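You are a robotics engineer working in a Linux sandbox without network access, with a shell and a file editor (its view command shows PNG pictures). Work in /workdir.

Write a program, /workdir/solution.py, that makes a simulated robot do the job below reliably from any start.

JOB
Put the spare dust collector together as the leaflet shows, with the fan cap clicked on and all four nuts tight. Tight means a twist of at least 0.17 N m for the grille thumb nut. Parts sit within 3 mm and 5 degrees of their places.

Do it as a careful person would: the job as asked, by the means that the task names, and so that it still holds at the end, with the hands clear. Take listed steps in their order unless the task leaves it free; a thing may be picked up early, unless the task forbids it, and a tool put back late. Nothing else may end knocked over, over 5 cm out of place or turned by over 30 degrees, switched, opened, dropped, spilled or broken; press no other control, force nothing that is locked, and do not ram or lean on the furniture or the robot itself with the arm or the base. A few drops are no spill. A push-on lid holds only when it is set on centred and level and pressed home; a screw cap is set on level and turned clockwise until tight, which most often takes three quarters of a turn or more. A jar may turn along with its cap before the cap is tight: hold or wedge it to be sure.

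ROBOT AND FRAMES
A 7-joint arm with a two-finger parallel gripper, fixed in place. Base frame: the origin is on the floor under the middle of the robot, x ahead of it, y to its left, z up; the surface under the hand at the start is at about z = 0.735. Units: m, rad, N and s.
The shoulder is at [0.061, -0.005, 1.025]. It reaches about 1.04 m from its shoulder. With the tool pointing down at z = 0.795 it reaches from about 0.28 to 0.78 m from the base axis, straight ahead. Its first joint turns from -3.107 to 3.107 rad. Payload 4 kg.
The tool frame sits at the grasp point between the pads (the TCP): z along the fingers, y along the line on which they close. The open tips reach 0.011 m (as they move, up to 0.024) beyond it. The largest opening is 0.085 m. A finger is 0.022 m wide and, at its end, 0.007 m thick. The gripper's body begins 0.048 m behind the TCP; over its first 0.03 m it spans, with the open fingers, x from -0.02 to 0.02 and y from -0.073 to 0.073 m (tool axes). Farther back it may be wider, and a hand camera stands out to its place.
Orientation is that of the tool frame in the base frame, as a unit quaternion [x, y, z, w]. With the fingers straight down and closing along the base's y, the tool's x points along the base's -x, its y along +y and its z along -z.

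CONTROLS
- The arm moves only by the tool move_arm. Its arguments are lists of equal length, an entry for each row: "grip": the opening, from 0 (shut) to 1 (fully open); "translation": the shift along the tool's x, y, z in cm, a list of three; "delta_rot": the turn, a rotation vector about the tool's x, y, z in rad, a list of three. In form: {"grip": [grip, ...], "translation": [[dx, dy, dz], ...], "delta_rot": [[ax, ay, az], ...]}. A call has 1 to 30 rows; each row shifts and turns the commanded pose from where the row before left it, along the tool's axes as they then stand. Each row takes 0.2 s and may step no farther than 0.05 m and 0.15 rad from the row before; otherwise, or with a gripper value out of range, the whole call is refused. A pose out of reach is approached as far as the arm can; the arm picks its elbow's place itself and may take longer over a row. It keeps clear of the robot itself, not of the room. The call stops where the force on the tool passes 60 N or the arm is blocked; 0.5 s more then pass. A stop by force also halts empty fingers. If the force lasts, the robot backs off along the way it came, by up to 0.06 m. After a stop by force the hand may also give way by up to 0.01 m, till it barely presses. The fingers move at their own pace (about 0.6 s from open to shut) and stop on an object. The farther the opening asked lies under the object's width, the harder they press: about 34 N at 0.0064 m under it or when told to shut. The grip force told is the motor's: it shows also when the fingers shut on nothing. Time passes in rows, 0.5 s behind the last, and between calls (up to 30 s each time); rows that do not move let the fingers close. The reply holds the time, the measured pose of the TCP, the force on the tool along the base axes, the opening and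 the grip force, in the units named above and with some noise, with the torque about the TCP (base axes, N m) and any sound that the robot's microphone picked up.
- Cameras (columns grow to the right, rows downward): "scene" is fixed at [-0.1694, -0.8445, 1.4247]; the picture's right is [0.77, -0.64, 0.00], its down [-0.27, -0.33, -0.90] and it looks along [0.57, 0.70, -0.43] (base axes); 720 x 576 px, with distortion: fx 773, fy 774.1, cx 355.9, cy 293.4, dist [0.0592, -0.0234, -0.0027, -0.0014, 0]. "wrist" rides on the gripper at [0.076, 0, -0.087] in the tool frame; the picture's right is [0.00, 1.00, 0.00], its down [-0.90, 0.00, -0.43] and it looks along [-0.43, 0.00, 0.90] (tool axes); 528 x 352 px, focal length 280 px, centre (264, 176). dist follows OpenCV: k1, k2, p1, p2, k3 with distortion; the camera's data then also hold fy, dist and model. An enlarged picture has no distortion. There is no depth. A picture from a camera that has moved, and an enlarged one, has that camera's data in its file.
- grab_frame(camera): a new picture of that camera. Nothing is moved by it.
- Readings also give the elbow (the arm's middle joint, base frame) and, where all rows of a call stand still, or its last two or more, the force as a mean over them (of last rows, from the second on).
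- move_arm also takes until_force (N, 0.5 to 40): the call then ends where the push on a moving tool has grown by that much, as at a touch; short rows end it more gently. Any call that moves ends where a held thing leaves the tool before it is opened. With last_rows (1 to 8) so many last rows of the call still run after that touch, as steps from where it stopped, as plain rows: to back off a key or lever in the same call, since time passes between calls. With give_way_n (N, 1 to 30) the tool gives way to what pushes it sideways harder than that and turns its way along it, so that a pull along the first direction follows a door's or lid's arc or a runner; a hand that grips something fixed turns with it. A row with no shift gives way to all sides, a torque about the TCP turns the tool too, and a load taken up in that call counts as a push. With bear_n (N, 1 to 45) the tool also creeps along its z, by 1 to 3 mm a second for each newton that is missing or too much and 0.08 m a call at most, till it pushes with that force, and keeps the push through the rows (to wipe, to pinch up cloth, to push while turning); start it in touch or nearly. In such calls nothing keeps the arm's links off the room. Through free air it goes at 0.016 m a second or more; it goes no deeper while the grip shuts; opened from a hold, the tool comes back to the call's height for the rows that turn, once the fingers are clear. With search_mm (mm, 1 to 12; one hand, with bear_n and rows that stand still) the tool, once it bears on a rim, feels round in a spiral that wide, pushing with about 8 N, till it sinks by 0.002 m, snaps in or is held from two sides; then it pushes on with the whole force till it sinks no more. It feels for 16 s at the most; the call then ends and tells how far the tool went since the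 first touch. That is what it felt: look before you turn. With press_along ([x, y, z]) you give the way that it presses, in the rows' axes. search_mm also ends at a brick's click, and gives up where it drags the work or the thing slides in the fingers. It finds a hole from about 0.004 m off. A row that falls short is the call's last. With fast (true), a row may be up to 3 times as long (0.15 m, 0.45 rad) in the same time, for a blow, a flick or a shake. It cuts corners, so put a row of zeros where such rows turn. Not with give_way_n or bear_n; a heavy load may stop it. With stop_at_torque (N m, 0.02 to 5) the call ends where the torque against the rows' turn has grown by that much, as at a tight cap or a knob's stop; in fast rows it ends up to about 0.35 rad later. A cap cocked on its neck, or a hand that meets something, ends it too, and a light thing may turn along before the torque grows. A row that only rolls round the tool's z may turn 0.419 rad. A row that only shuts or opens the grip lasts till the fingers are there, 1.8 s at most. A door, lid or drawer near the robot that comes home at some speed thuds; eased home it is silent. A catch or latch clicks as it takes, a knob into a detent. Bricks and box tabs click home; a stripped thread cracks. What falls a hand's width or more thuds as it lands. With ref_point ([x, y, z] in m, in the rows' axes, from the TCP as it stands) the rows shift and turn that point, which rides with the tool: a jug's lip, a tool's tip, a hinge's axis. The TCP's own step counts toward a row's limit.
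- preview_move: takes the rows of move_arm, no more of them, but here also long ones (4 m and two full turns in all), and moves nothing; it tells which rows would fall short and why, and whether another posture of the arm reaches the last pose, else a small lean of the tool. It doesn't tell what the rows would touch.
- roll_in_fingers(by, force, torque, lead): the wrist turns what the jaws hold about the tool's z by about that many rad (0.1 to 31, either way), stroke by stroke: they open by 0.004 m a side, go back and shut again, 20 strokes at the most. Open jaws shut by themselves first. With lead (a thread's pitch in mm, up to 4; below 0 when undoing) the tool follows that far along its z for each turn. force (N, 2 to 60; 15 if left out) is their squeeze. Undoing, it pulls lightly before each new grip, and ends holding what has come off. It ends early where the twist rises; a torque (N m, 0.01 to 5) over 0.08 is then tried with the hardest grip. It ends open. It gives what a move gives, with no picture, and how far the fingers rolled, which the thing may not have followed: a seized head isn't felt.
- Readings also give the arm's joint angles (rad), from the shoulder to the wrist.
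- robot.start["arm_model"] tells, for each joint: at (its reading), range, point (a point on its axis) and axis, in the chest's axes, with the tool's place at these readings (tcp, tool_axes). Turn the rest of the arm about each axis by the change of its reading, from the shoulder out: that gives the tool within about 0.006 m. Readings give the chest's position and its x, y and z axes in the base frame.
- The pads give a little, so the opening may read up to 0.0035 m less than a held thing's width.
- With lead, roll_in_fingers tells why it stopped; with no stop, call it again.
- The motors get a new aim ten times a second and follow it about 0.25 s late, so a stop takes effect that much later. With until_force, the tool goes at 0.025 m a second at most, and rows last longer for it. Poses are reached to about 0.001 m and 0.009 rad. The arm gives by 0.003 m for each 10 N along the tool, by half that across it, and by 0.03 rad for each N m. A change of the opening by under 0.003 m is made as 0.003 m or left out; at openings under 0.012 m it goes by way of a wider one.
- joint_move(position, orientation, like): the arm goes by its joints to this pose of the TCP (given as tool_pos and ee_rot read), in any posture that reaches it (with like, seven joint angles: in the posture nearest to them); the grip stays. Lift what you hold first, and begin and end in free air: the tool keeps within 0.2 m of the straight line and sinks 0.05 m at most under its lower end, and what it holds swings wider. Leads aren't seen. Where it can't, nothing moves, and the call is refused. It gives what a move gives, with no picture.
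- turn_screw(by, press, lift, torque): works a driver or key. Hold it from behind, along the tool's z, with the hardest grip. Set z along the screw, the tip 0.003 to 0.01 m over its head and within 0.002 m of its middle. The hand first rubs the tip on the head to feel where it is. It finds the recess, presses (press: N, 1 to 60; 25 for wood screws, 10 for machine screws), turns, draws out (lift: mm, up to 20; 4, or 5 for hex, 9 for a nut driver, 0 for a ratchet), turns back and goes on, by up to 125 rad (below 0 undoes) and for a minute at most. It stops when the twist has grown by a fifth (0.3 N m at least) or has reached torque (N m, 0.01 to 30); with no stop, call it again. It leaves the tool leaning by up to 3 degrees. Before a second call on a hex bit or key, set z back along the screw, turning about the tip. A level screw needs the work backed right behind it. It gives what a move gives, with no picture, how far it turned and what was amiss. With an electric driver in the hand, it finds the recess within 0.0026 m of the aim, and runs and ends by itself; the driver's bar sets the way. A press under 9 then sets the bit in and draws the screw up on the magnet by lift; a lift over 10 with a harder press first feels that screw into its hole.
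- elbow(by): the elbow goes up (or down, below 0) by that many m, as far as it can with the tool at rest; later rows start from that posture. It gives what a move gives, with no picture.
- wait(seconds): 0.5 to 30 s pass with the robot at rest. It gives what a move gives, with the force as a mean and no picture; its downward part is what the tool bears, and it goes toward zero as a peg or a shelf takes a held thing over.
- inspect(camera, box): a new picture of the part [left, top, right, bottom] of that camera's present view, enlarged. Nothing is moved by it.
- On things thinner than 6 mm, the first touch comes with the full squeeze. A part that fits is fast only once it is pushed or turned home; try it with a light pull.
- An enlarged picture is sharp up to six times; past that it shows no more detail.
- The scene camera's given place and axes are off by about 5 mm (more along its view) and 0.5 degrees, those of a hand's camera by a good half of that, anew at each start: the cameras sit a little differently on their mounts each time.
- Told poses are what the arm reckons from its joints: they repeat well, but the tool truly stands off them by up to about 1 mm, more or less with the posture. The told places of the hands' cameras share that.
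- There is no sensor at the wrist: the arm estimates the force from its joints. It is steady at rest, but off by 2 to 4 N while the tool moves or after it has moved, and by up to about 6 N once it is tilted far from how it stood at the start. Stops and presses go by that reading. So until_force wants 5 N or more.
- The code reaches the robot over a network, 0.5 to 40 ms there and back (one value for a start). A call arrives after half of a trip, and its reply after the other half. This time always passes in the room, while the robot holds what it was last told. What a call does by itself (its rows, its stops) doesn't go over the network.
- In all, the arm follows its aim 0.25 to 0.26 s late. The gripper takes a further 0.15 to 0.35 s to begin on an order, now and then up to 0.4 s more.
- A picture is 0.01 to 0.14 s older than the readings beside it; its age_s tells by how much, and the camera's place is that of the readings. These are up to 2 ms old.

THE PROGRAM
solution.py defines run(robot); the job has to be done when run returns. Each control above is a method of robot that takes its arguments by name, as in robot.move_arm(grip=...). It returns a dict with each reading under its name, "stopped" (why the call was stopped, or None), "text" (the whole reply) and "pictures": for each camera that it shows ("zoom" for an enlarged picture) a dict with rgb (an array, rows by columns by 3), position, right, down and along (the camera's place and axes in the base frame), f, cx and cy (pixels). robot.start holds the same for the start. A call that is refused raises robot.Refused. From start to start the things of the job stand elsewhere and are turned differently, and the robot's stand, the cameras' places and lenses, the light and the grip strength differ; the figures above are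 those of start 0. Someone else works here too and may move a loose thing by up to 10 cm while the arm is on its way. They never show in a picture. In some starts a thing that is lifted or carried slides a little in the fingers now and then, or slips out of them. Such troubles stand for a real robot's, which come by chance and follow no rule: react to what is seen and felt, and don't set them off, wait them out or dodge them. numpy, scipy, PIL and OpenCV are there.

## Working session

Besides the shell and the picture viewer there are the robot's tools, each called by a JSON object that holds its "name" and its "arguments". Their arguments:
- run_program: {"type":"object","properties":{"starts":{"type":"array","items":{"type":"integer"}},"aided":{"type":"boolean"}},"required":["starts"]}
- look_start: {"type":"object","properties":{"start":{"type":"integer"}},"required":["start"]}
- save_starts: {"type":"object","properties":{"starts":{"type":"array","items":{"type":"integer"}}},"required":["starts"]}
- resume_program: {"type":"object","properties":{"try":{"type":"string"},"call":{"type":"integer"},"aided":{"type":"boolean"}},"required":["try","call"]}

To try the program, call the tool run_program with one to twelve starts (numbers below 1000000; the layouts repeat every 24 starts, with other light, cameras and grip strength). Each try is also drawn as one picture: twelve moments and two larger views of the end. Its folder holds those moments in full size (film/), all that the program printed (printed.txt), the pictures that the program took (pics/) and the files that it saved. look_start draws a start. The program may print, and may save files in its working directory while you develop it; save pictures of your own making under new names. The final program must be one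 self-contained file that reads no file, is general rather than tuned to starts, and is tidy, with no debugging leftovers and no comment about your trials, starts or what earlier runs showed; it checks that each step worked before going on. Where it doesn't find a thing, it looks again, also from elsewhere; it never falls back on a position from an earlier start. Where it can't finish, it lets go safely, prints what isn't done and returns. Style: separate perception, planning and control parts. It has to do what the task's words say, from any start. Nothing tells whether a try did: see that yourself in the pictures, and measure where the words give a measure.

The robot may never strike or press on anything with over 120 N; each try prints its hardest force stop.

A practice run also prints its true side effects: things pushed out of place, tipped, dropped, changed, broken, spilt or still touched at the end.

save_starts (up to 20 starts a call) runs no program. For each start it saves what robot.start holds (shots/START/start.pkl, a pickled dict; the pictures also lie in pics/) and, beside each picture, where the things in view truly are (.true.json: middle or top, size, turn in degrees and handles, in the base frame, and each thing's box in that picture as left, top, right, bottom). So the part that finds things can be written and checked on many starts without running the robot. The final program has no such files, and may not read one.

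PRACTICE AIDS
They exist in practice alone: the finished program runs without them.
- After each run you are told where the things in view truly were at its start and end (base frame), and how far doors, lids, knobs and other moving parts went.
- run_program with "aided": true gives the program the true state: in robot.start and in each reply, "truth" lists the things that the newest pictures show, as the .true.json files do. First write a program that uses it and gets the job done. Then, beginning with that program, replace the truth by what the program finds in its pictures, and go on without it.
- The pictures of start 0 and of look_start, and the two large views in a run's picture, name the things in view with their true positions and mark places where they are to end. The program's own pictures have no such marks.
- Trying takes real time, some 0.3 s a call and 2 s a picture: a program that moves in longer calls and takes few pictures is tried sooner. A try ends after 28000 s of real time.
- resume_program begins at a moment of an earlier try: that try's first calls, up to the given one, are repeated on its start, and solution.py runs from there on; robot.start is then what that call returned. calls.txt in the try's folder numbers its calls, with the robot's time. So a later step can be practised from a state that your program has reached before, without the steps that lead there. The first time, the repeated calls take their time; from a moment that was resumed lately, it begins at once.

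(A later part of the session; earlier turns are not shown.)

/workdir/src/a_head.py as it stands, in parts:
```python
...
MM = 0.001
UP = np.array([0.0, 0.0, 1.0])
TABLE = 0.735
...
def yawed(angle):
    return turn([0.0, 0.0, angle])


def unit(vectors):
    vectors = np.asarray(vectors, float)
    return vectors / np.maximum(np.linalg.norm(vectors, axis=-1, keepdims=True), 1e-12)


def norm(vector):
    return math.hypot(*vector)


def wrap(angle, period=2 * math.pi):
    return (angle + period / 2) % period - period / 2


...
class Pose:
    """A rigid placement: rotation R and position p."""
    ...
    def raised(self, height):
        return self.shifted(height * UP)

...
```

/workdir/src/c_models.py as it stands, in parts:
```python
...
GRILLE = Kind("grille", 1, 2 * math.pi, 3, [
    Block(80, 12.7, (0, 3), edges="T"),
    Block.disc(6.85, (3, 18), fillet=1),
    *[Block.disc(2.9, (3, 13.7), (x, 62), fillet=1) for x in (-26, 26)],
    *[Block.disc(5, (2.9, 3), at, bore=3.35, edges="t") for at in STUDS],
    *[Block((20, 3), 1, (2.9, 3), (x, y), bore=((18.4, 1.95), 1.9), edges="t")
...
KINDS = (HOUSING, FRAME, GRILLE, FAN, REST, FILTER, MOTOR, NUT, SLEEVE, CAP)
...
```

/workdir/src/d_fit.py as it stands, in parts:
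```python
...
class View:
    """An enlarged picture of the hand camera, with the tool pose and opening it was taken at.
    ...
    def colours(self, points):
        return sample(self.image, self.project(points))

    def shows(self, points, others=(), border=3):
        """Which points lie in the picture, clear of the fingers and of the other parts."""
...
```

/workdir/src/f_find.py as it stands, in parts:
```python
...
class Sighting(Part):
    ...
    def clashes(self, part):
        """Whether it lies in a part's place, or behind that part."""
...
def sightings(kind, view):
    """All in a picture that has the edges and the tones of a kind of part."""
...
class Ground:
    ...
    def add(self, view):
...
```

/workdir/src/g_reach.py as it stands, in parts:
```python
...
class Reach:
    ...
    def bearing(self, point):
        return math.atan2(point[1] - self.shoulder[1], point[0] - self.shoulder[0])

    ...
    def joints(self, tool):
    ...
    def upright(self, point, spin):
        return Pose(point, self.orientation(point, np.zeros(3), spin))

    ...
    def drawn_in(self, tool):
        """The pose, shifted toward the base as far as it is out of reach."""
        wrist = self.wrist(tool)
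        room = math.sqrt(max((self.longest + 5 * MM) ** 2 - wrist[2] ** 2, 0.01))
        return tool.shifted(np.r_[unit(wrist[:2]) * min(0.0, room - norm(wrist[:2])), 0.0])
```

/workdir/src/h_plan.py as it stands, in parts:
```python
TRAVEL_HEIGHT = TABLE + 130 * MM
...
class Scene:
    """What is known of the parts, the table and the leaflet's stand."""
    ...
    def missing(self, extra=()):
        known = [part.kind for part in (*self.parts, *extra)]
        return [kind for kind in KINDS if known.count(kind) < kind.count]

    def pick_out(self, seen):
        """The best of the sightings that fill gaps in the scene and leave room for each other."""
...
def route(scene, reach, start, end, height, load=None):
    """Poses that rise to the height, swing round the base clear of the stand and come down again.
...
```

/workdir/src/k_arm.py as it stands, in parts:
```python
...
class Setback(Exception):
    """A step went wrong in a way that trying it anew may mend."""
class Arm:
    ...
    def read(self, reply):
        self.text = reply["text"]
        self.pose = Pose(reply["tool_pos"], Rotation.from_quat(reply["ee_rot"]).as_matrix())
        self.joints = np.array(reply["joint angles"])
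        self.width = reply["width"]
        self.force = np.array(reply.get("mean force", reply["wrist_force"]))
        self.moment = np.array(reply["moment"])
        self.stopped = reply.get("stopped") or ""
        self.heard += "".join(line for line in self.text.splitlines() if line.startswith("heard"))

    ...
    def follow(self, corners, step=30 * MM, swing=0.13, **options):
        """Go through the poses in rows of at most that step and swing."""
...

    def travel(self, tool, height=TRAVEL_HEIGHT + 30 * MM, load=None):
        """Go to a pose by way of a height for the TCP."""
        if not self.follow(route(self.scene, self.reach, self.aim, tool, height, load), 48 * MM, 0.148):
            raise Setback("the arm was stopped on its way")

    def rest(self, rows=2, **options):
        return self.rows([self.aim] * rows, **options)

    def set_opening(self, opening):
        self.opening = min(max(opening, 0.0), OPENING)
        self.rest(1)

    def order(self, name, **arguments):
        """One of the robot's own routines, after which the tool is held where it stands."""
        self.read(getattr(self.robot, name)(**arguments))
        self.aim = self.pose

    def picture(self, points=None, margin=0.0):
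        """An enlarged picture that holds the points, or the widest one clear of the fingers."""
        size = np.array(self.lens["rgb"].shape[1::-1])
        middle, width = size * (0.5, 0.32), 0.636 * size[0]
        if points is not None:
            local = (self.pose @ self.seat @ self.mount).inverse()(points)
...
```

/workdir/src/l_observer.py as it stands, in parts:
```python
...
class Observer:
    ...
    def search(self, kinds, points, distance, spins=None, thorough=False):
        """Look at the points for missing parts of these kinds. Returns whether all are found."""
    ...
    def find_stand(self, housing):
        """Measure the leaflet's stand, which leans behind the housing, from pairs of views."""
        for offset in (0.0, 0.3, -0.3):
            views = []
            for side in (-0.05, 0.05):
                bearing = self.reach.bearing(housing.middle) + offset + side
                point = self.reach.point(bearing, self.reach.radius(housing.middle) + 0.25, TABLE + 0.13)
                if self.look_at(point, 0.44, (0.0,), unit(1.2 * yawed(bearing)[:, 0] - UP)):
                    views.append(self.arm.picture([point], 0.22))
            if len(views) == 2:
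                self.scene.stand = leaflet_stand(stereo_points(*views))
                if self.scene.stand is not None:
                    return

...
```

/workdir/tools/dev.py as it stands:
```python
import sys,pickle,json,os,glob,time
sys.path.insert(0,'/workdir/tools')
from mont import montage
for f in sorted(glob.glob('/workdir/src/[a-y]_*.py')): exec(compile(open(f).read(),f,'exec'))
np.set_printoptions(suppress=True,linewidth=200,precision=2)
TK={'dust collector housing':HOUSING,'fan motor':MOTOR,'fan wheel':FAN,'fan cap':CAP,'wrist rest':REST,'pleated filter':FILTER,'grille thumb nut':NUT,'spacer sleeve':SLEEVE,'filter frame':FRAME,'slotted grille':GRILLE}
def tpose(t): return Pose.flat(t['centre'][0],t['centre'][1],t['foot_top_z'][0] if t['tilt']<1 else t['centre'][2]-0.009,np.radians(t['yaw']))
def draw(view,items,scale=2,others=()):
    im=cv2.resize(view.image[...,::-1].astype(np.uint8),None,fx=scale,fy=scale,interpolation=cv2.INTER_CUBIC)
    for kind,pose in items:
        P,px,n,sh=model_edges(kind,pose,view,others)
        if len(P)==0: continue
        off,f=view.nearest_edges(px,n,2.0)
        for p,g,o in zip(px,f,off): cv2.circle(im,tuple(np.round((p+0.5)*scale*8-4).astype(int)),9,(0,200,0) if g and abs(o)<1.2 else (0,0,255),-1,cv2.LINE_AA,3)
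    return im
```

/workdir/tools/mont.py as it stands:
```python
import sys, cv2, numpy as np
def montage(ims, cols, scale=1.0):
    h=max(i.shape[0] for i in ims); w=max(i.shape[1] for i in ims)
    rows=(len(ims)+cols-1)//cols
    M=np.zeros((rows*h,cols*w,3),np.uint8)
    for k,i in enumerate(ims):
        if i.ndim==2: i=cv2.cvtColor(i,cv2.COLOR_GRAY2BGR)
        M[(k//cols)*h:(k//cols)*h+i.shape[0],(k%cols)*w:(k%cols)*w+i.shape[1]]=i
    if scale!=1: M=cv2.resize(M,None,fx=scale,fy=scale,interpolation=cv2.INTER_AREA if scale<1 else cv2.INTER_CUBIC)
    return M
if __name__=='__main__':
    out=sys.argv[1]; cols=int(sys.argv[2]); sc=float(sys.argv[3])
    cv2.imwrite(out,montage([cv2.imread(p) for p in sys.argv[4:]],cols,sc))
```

```bash
cd /workdir && python3 - <<'EOF'
p='/workdir/src/k_arm.py'; s=open(p).read()
s=s.replace('''        self.stopped = reply.get("stopped") or ""
''','''        self.stopped = reply.get("stopped") or ("out of reach" if "out of reach" in self.text else "")
''')
a=s.index('    def travel('); b=s.index('    def rest(')
s=s[:a]+'''    def travel(self, tool, height=TRAVEL_HEIGHT + 30 * MM, load=None):
        """Go to a pose by way of a height for the TCP."""
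        for _ in range(2):
            if self.follow(route(self.scene, self.reach, self.aim, tool, height, load), 48 * MM, 0.148):
                return
            if self.stopped != "out of reach":
                break
            self.unwind()
        raise Setback("the arm was stopped on its way")

    def unwind(self):
        """Rise well over the table and take the plain posture, elbow up, that the plans count on."""
        height = TABLE + 0.32
        if self.pose.p[2] < height - 0.08:
            self.follow([self.reach.drawn_in(self.aim.raised(rise))
                         for rise in np.linspace(0, height - 0.08 - self.aim.p[2], 5)[1:]])
        point = self.reach.point(self.reach.bearing(self.pose.p), 0.48, height)
        tool = self.reach.upright(point, math.copysign(1.5, self.joints[6]))
        self.order("joint_move", position=tool.p.tolist(), like=self.reach.joints(tool).tolist(),
                   orientation=Rotation.from_matrix(tool.R).as_quat().tolist())

'''+s[b:]
open(p,'w').write(s)
p='/workdir/src/l_observer.py'; s=open(p).read()
s=s.replace("unit(1.2 * yawed(bearing)[:, 0] - UP)","unit(0.62 * yawed(bearing)[:, 0] - UP)")
open(p,'w').write(s)
EOF
cat >> tools/dev.py <<'EOF'
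from PIL import Image
def load_view(run,n):
    d=pickle.load(open(f'{run}/v{n:03d}.pkl','rb')); pic=dict(d['pic']); pic['rgb']=np.array(Image.open(f'{run}/pics/{n:03d}_zoom.png').convert('RGB'))
    v=View(pic,Pose(*d['mount']),d['width'],Pose(*d['seat'])); v.n=n; v.truth=d.get('truth'); return v
def view_numbers(run): return sorted(int(os.path.basename(f)[1:-4]) for f in glob.glob(f'{run}/v*.pkl'))
EOF
cat > tools/t_det.py <<'EOF'
exec(open('/workdir/tools/dev.py').read())
import re
stats={}
for run in sys.argv[1:]:
    n0=int(re.search(r'#(\d+) .*SURVEY',open(run+'/log.txt').read()).group(1))
    N=[n for n in view_numbers(run) if n>n0]; T={}; seen=[]; sc=Scene(); t0=time.time()
    _has=has_tones if 'H0' not in globals() else H0; H0=_has
    def has_tones(kind,pose,view):
        val=[]
        for tone,points in kind.tones.items():
            P=pose(points); P=P[view.shows(P)]
            val.append(np.median(view.colours(P),axis=0)/view.white if len(P) else np.full(3,np.nan))
        ok=_has(kind,pose,view); rec.append((kind,pose,val,ok)); return ok
    rec=[]
    for n in N:
        v=load_view(run,n); sc.ground.add(v)
        for t in v.truth:
            if t['name'] in TK: T[(t['name'],tuple(t['centre']))]=t
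        seen+=[o for k in KINDS for o in sightings(k,v)]
    T=list(T.values())
    def err(kind,pose): 
        d=[norm((tpose(t).p-pose.p)[:2])+(0.05*abs(wrap(pose.yaw-tpose(t).yaw)) if kind is GRILLE else 0) for t in T if TK[t['name']] is kind]; return min(d+[9])
    for kind,pose,val,ok in rec:
        if val: stats.setdefault((kind.name,err(kind,pose)<0.006),[]).append(np.concatenate(val))
    ch=sc.pick_out(seen)
    print(run,len(N),'views %.0fs'%(time.time()-t0),'missing',[k.name for k in sc.missing(ch)],' '.join(f'{o.kind.name[-4:]}:{o.merit:.2f}/{err(o.kind,o.pose)*1000:.0f}' for o in ch))
    print('   false:',sorted([f'{o.kind.name[-4:]}:{o.merit:.2f}' for o in seen if err(o.kind,o.pose)>0.008 and not any(o.clashes(c) for c in ch)],reverse=True)[:8])
    pickle.dump(dict(ground=sc.ground.map,parts=[(p.kind.name,p.pose.p,p.pose.R) for p in ch]),open(run+'/scene.pkl','wb'))
for (k,true),v in sorted(stats.items()):
    v=np.array(v); f=np.concatenate([np.c_[v[:,i:i+3].sum(1),v[:,i]/v[:,i+1]] for i in range(0,v.shape[1],3)],1)
    print(k,true,len(v),'sum,r/g pct0/5/95/100',' | '.join(str(np.nanpercentile(c,[0,5,95,100])) for c in f.T))
EOF
(python3 tools/t_det.py runs/017_start{4,9,18} > /tmp/a.txt 2>&1 &  python3 tools/t_det.py runs/017_start{8,12,13,16} > /tmp/b.txt 2>&1; wait); cat /tmp/a.txt /tmp/b.txt | cut -c1-420
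```

```text
Traceback (most recent call last):
  File "/workdir/tools/t_det.py", line 16, in <module>
    v=load_view(run,n); sc.ground.add(v)
  File "<string>", line 18, in load_view
FileNotFoundError: [Errno 2] No such file or directory: 'runs/017_start4/pics/025_zoom.png'
Traceback (most recent call last):
  File "/workdir/tools/t_det.py", line 16, in <module>
    v=load_view(run,n); sc.ground.add(v)
  File "<string>", line 18, in load_view
FileNotFoundError: [Errno 2] No such file or directory: 'runs/017_start8/pics/013_zoom.png'
```

```bash
cd /workdir && ls runs/017_start4/pics | tr '\n' ' '; echo; ls runs/017_start4 | tr '\n' ' '; echo; cat runs/017_start4/pics/0*9_zoom.json | head -c 600; ls runs/011_start19/pics | wc -l;  ls runs/011_start19/v*.pkl | wc -l
```

```text
000_scene.json 000_scene.png 000_wrist.json 000_wrist.png 004_zoom.json 004_zoom.png 006_zoom.json 006_zoom.png 008_zoom.json 008_zoom.png 011_zoom.json 011_zoom.png 013_zoom.json 013_zoom.png 016_zoom.json 016_zoom.png 018_zoom.json 018_zoom.png 021_zoom.json 021_zoom.png 023_zoom.json 023_zoom.png 026_zoom.json 026_zoom.png 028_zoom.json 028_zoom.png 031_zoom.json 031_zoom.png 033_zoom.json 033_zoom.png 036_zoom.json 036_zoom.png 038_zoom.json 038_zoom.png 041_zoom.json 041_zoom.png 043_zoom.json 043_zoom.png 046_zoom.json 046_zoom.png 048_zoom.json 048_zoom.png 051_zoom.json 051_zoom.png 053_zoom.json 053_zoom.png 056_zoom.json 056_zoom.png 058_zoom.json 058_zoom.png 061_zoom.json 061_zoom.png 
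calls.txt film film.png log.txt m013_housing.jpg m013_housing.pkl m015_housing.jpg m015_housing.pkl m017_housing.jpg m017_housing.pkl m019_housing.jpg m019_housing.pkl pics printed.txt solution.py v003.pkl v005.pkl v007.pkl v009.pkl v011.pkl v013.pkl v015.pkl v017.pkl v019.pkl v021.pkl v023.pkl v025.pkl v027.pkl v029.pkl v031.pkl v033.pkl v035.pkl v037.pkl v039.pkl v041.pkl v043.pkl v045.pkl v047.pkl v049.pkl 
208
102cat: 'runs/017_start4/pics/0*9_zoom.json': No such file or directory
```

```bash
cd /workdir && python3 - <<'EOF'
p='/workdir/tools/dev.py'; s=open(p).read()
s=s.replace("Image.open(f'{run}/pics/{n:03d}_zoom.png')","Image.open(sorted(glob.glob(f'{run}/pics/*_zoom.png'),key=lambda f:int(os.path.basename(f).split('_')[0]))[view_numbers(run).index(n)])")
open(p,'w').write(s)
EOF
(python3 tools/t_det.py runs/017_start{4,9,18} > /tmp/a.txt 2>&1 &  python3 tools/t_det.py runs/017_start{8,12,13,16} > /tmp/b.txt 2>&1; wait); cat /tmp/a.txt /tmp/b.txt | cut -c1-420
```

```text
runs/017_start4 15 views 41s missing [] sing:1.13/1 rame:1.14/2 ille:1.27/2 heel:1.21/2 rest:1.28/1 lter:1.28/1 lter:1.27/2 otor:1.22/1  nut:1.23/1  nut:1.22/0  nut:1.19/2  nut:1.18/137 eeve:1.30/1 eeve:1.30/9 eeve:1.30/7 eeve:1.26/0  cap:1.30/1
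   false: ['rest:1.02', 'rest:1.00', 'rest:0.97', 'rest:0.95', 'rest:0.90', 'rest:0.88', 'rest:0.79', 'otor:0.88']
runs/017_start9 15 views 36s missing [] sing:1.17/1 rame:1.23/0 ille:1.26/1 heel:1.18/2 rest:1.28/1 lter:1.29/1 lter:1.22/2 otor:1.21/1  nut:1.25/1  nut:1.20/1  nut:1.18/1  nut:1.16/77 eeve:1.30/4 eeve:1.30/8 eeve:1.26/2 eeve:1.07/1  cap:1.30/1
   false: ['rest:0.86', 'rest:0.81', 'otor:0.86', ' cap:1.06', ' cap:1.04', ' cap:1.01', ' cap:0.93', ' cap:0.92']
runs/017_start18 15 views 40s missing [] sing:1.15/0 rame:1.23/2 ille:1.30/0 heel:1.21/2 rest:1.29/1 lter:1.29/2 lter:1.21/2 otor:1.18/0  nut:1.26/1  nut:1.22/55  nut:1.21/1  nut:1.21/1 eeve:1.30/4 eeve:1.30/3 eeve:1.27/0 eeve:1.16/5  cap:1.29/1
   false: ['rest:0.89', 'rest:0.78', 'rest:0.76', 'otor:0.86', ' cap:1.12', ' cap:1.11', ' cap:1.02', ' cap:1.02']
fan cap False 90 sum,r/g pct0/5/95/100 [0.21 0.83 3.24 3.39] | [0.93 1.   1.41 1.54]
fan cap True 8 sum,r/g pct0/5/95/100 [1.   1.01 1.26 1.26] | [1.01 1.02 1.06 1.06]
fan wheel True 10 sum,r/g pct0/5/95/100 [2.51 2.53 2.76 2.77] | [1.3  1.32 1.43 1.45]
filter False 40 sum,r/g pct0/5/95/100 [0.5  0.57 2.99 3.09] | [0.61 0.67 1.66 1.73]
filter True 15 sum,r/g pct0/5/95/100 [2.3  2.31 2.69 2.69] | [0.63 0.63 0.73 0.74]
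grille False 8 sum,r/g pct0/5/95/100 [2.98 2.98 3.1  3.13] | [1.   1.   1.07 1.08] | [0.23 0.31 1.16 1.23] | [1.   1.   1.67 1.83]
grille True 8 sum,r/g pct0/5/95/100 [0.23 0.31 1.16 1.23] | [1.   1.   1.68 1.84] | [2.98 2.98 3.1  3.13] | [1.   1.   1.07 1.08]
motor False 20 sum,r/g pct0/5/95/100 [0.86 0.98 2.6  2.73] | [0.97 1.   1.17 1.38]
motor True 8 sum,r/g pct0/5/95/100 [0.86 0.89 1.19 1.22] | [1.02 1.02 1.06 1.07]
spacer sleeve False 11 sum,r/g pct0/5/95/100 [1.   1.13 3.25 3.31] | [1.   1.01 1.13 1.14] | [0.25 0.37 1.23 1.27] | [0.87 0.91 1.37 1.37]
spacer sleeve True 25 sum,r/g pct0/5/95/100 [2.69 2.85 3.37 3.47] | [1.   1.   1.08 1.11] | [0.16 0.27 1.05 1.31] | [0.75 0.9  1.29 1.67]
thumb nut False 7 sum,r/g pct0/5/95/100 [1.1  1.13 2.02 2.11] | [1.02 1.02 1.12 1.12]
thumb nut True 26 sum,r/g pct0/5/95/100 [0.68 0.8  1.63 1.74] | [1.02 1.03 1.16 1.18]
wrist rest False 55 sum,r/g pct0/5/95/100 [0.8  1.31 2.95 3.1 ] | [0.93 0.93 1.35 1.37]
wrist rest True 5 sum,r/g pct0/5/95/100 [2.59 2.59 2.7  2.72] | [1.31 1.31 1.4  1.41]
runs/017_start8 15 views 35s missing [] sing:1.14/1 rame:1.23/1 ille:1.27/2 heel:1.20/1 rest:1.24/2 lter:1.28/1 lter:1.26/1 otor:1.07/3  nut:1.27/180  nut:1.20/1  nut:1.17/0  nut:1.14/1 eeve:1.30/7 eeve:1.27/3 eeve:1.25/4 eeve:1.21/1  cap:1.30/1
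   false: [' cap:1.07', ' cap:1.07', ' cap:0.98', ' cap:0.97', ' cap:0.95', ' cap:0.87', ' cap:0.87', ' cap:0.85']
runs/017_start12 15 views 38s missing [] sing:1.10/1 rame:1.16/1 ille:1.30/2 heel:1.21/3 rest:1.25/1 lter:1.28/2 lter:1.26/2 otor:1.25/1  nut:1.23/101  nut:1.22/1  nut:1.22/1  nut:1.16/2 eeve:1.30/8 eeve:1.30/5 eeve:1.30/4 eeve:1.16/1  cap:1.30/2
   false: ['rest:1.00', 'rest:0.96', 'rest:0.94', 'rest:0.89', 'otor:0.76', 'eeve:0.90', ' nut:0.87', ' cap:1.09']
runs/017_start13 15 views 33s missing [] sing:1.01/1 rame:1.15/1 ille:1.26/1 heel:1.17/1 rest:1.28/1 lter:1.20/1 lter:1.12/1 otor:1.10/0  nut:1.14/1  nut:1.13/1  nut:0.99/1  nut:0.95/136 eeve:1.21/5 eeve:1.06/7 eeve:1.02/8 eeve:0.96/1  cap:1.30/1
   false: ['rest:1.00', ' cap:1.06', ' cap:0.96', ' cap:0.85']
runs/017_start16 15 views 27s missing [] sing:1.07/0 rame:1.19/1 ille:1.25/1 heel:1.15/1 rest:1.28/3 lter:1.21/2 lter:1.19/1 otor:1.26/0  nut:1.19/1  nut:1.19/0  nut:1.09/55  nut:1.04/1 eeve:1.22/6 eeve:1.12/10 eeve:1.10/0 eeve:0.98/1  cap:1.30/1
   false: ['rest:0.95', 'rest:0.92', 'rest:0.86', ' cap:1.02', ' cap:1.01', ' cap:0.92', ' cap:0.91', ' cap:0.87']
fan cap False 97 sum,r/g pct0/5/95/100 [0.31 1.13 3.29 3.41] | [0.91 0.99 1.4  1.62]
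fan cap True 13 sum,r/g pct0/5/95/100 [0.98 1.   1.39 1.56] | [0.98 0.98 1.05 1.05]
fan wheel True 12 sum,r/g pct0/5/95/100 [2.51 2.52 2.87 2.88] | [1.23 1.24 1.44 1.44]
filter False 30 sum,r/g pct0/5/95/100 [1.17 1.32 3.22 3.33] | [0.58 0.6  1.4  1.4 ]
filter True 19 sum,r/g pct0/5/95/100 [1.75 1.75 2.52 2.54] | [0.59 0.59 0.68 0.69]
grille False 12 sum,r/g pct0/5/95/100 [2.96 2.98 3.5  3.75] | [1.   1.   1.04 1.04] | [0.17 0.21 1.09 1.11] | [0.96 0.97 1.09 1.09]
grille True 12 sum,r/g pct0/5/95/100 [0.17 0.21 1.09 1.11] | [0.95 0.97 1.09 1.09] | [2.96 2.98 3.5  3.74] | [1.   1.   1.04 1.04]
motor False 14 sum,r/g pct0/5/95/100 [1.01 1.09 2.79 3.02] | [1.01 1.01 1.1  1.16]
motor True 9 sum,r/g pct0/5/95/100 [0.93 0.95 1.22 1.26] | [0.99 0.99 1.05 1.05]
spacer sleeve False 15 sum,r/g pct0/5/95/100 [1.06 1.17 3.39 3.41] | [1.   1.   1.05 1.06] | [0.21 0.24 1.54 2.12] | [0.83 0.87 1.12 1.17]
spacer sleeve True 36 sum,r/g pct0/5/95/100 [2.42 2.63 3.54 3.59] | [1.   1.   1.04 1.08] | [0.1  0.22 1.04 1.25] | [0.4  0.56 1.05 1.17]
thumb nut False 10 sum,r/g pct0/5/95/100 [0.87 0.89 2.26 2.56] | [1.   1.   1.31 1.39]
thumb nut True 31 sum,r/g pct0/5/95/100 [0.62 0.75 1.73 1.91] | [0.98 0.99 1.05 1.07]
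wrist rest False 94 sum,r/g pct0/5/95/100 [0.22 1.13 3.06 3.31] | [0.9  0.91 1.41 1.88]
wrist rest True 7 sum,r/g pct0/5/95/100 [2.52 2.54 2.87 2.9 ] | [1.2  1.23 1.41 1.43]
```

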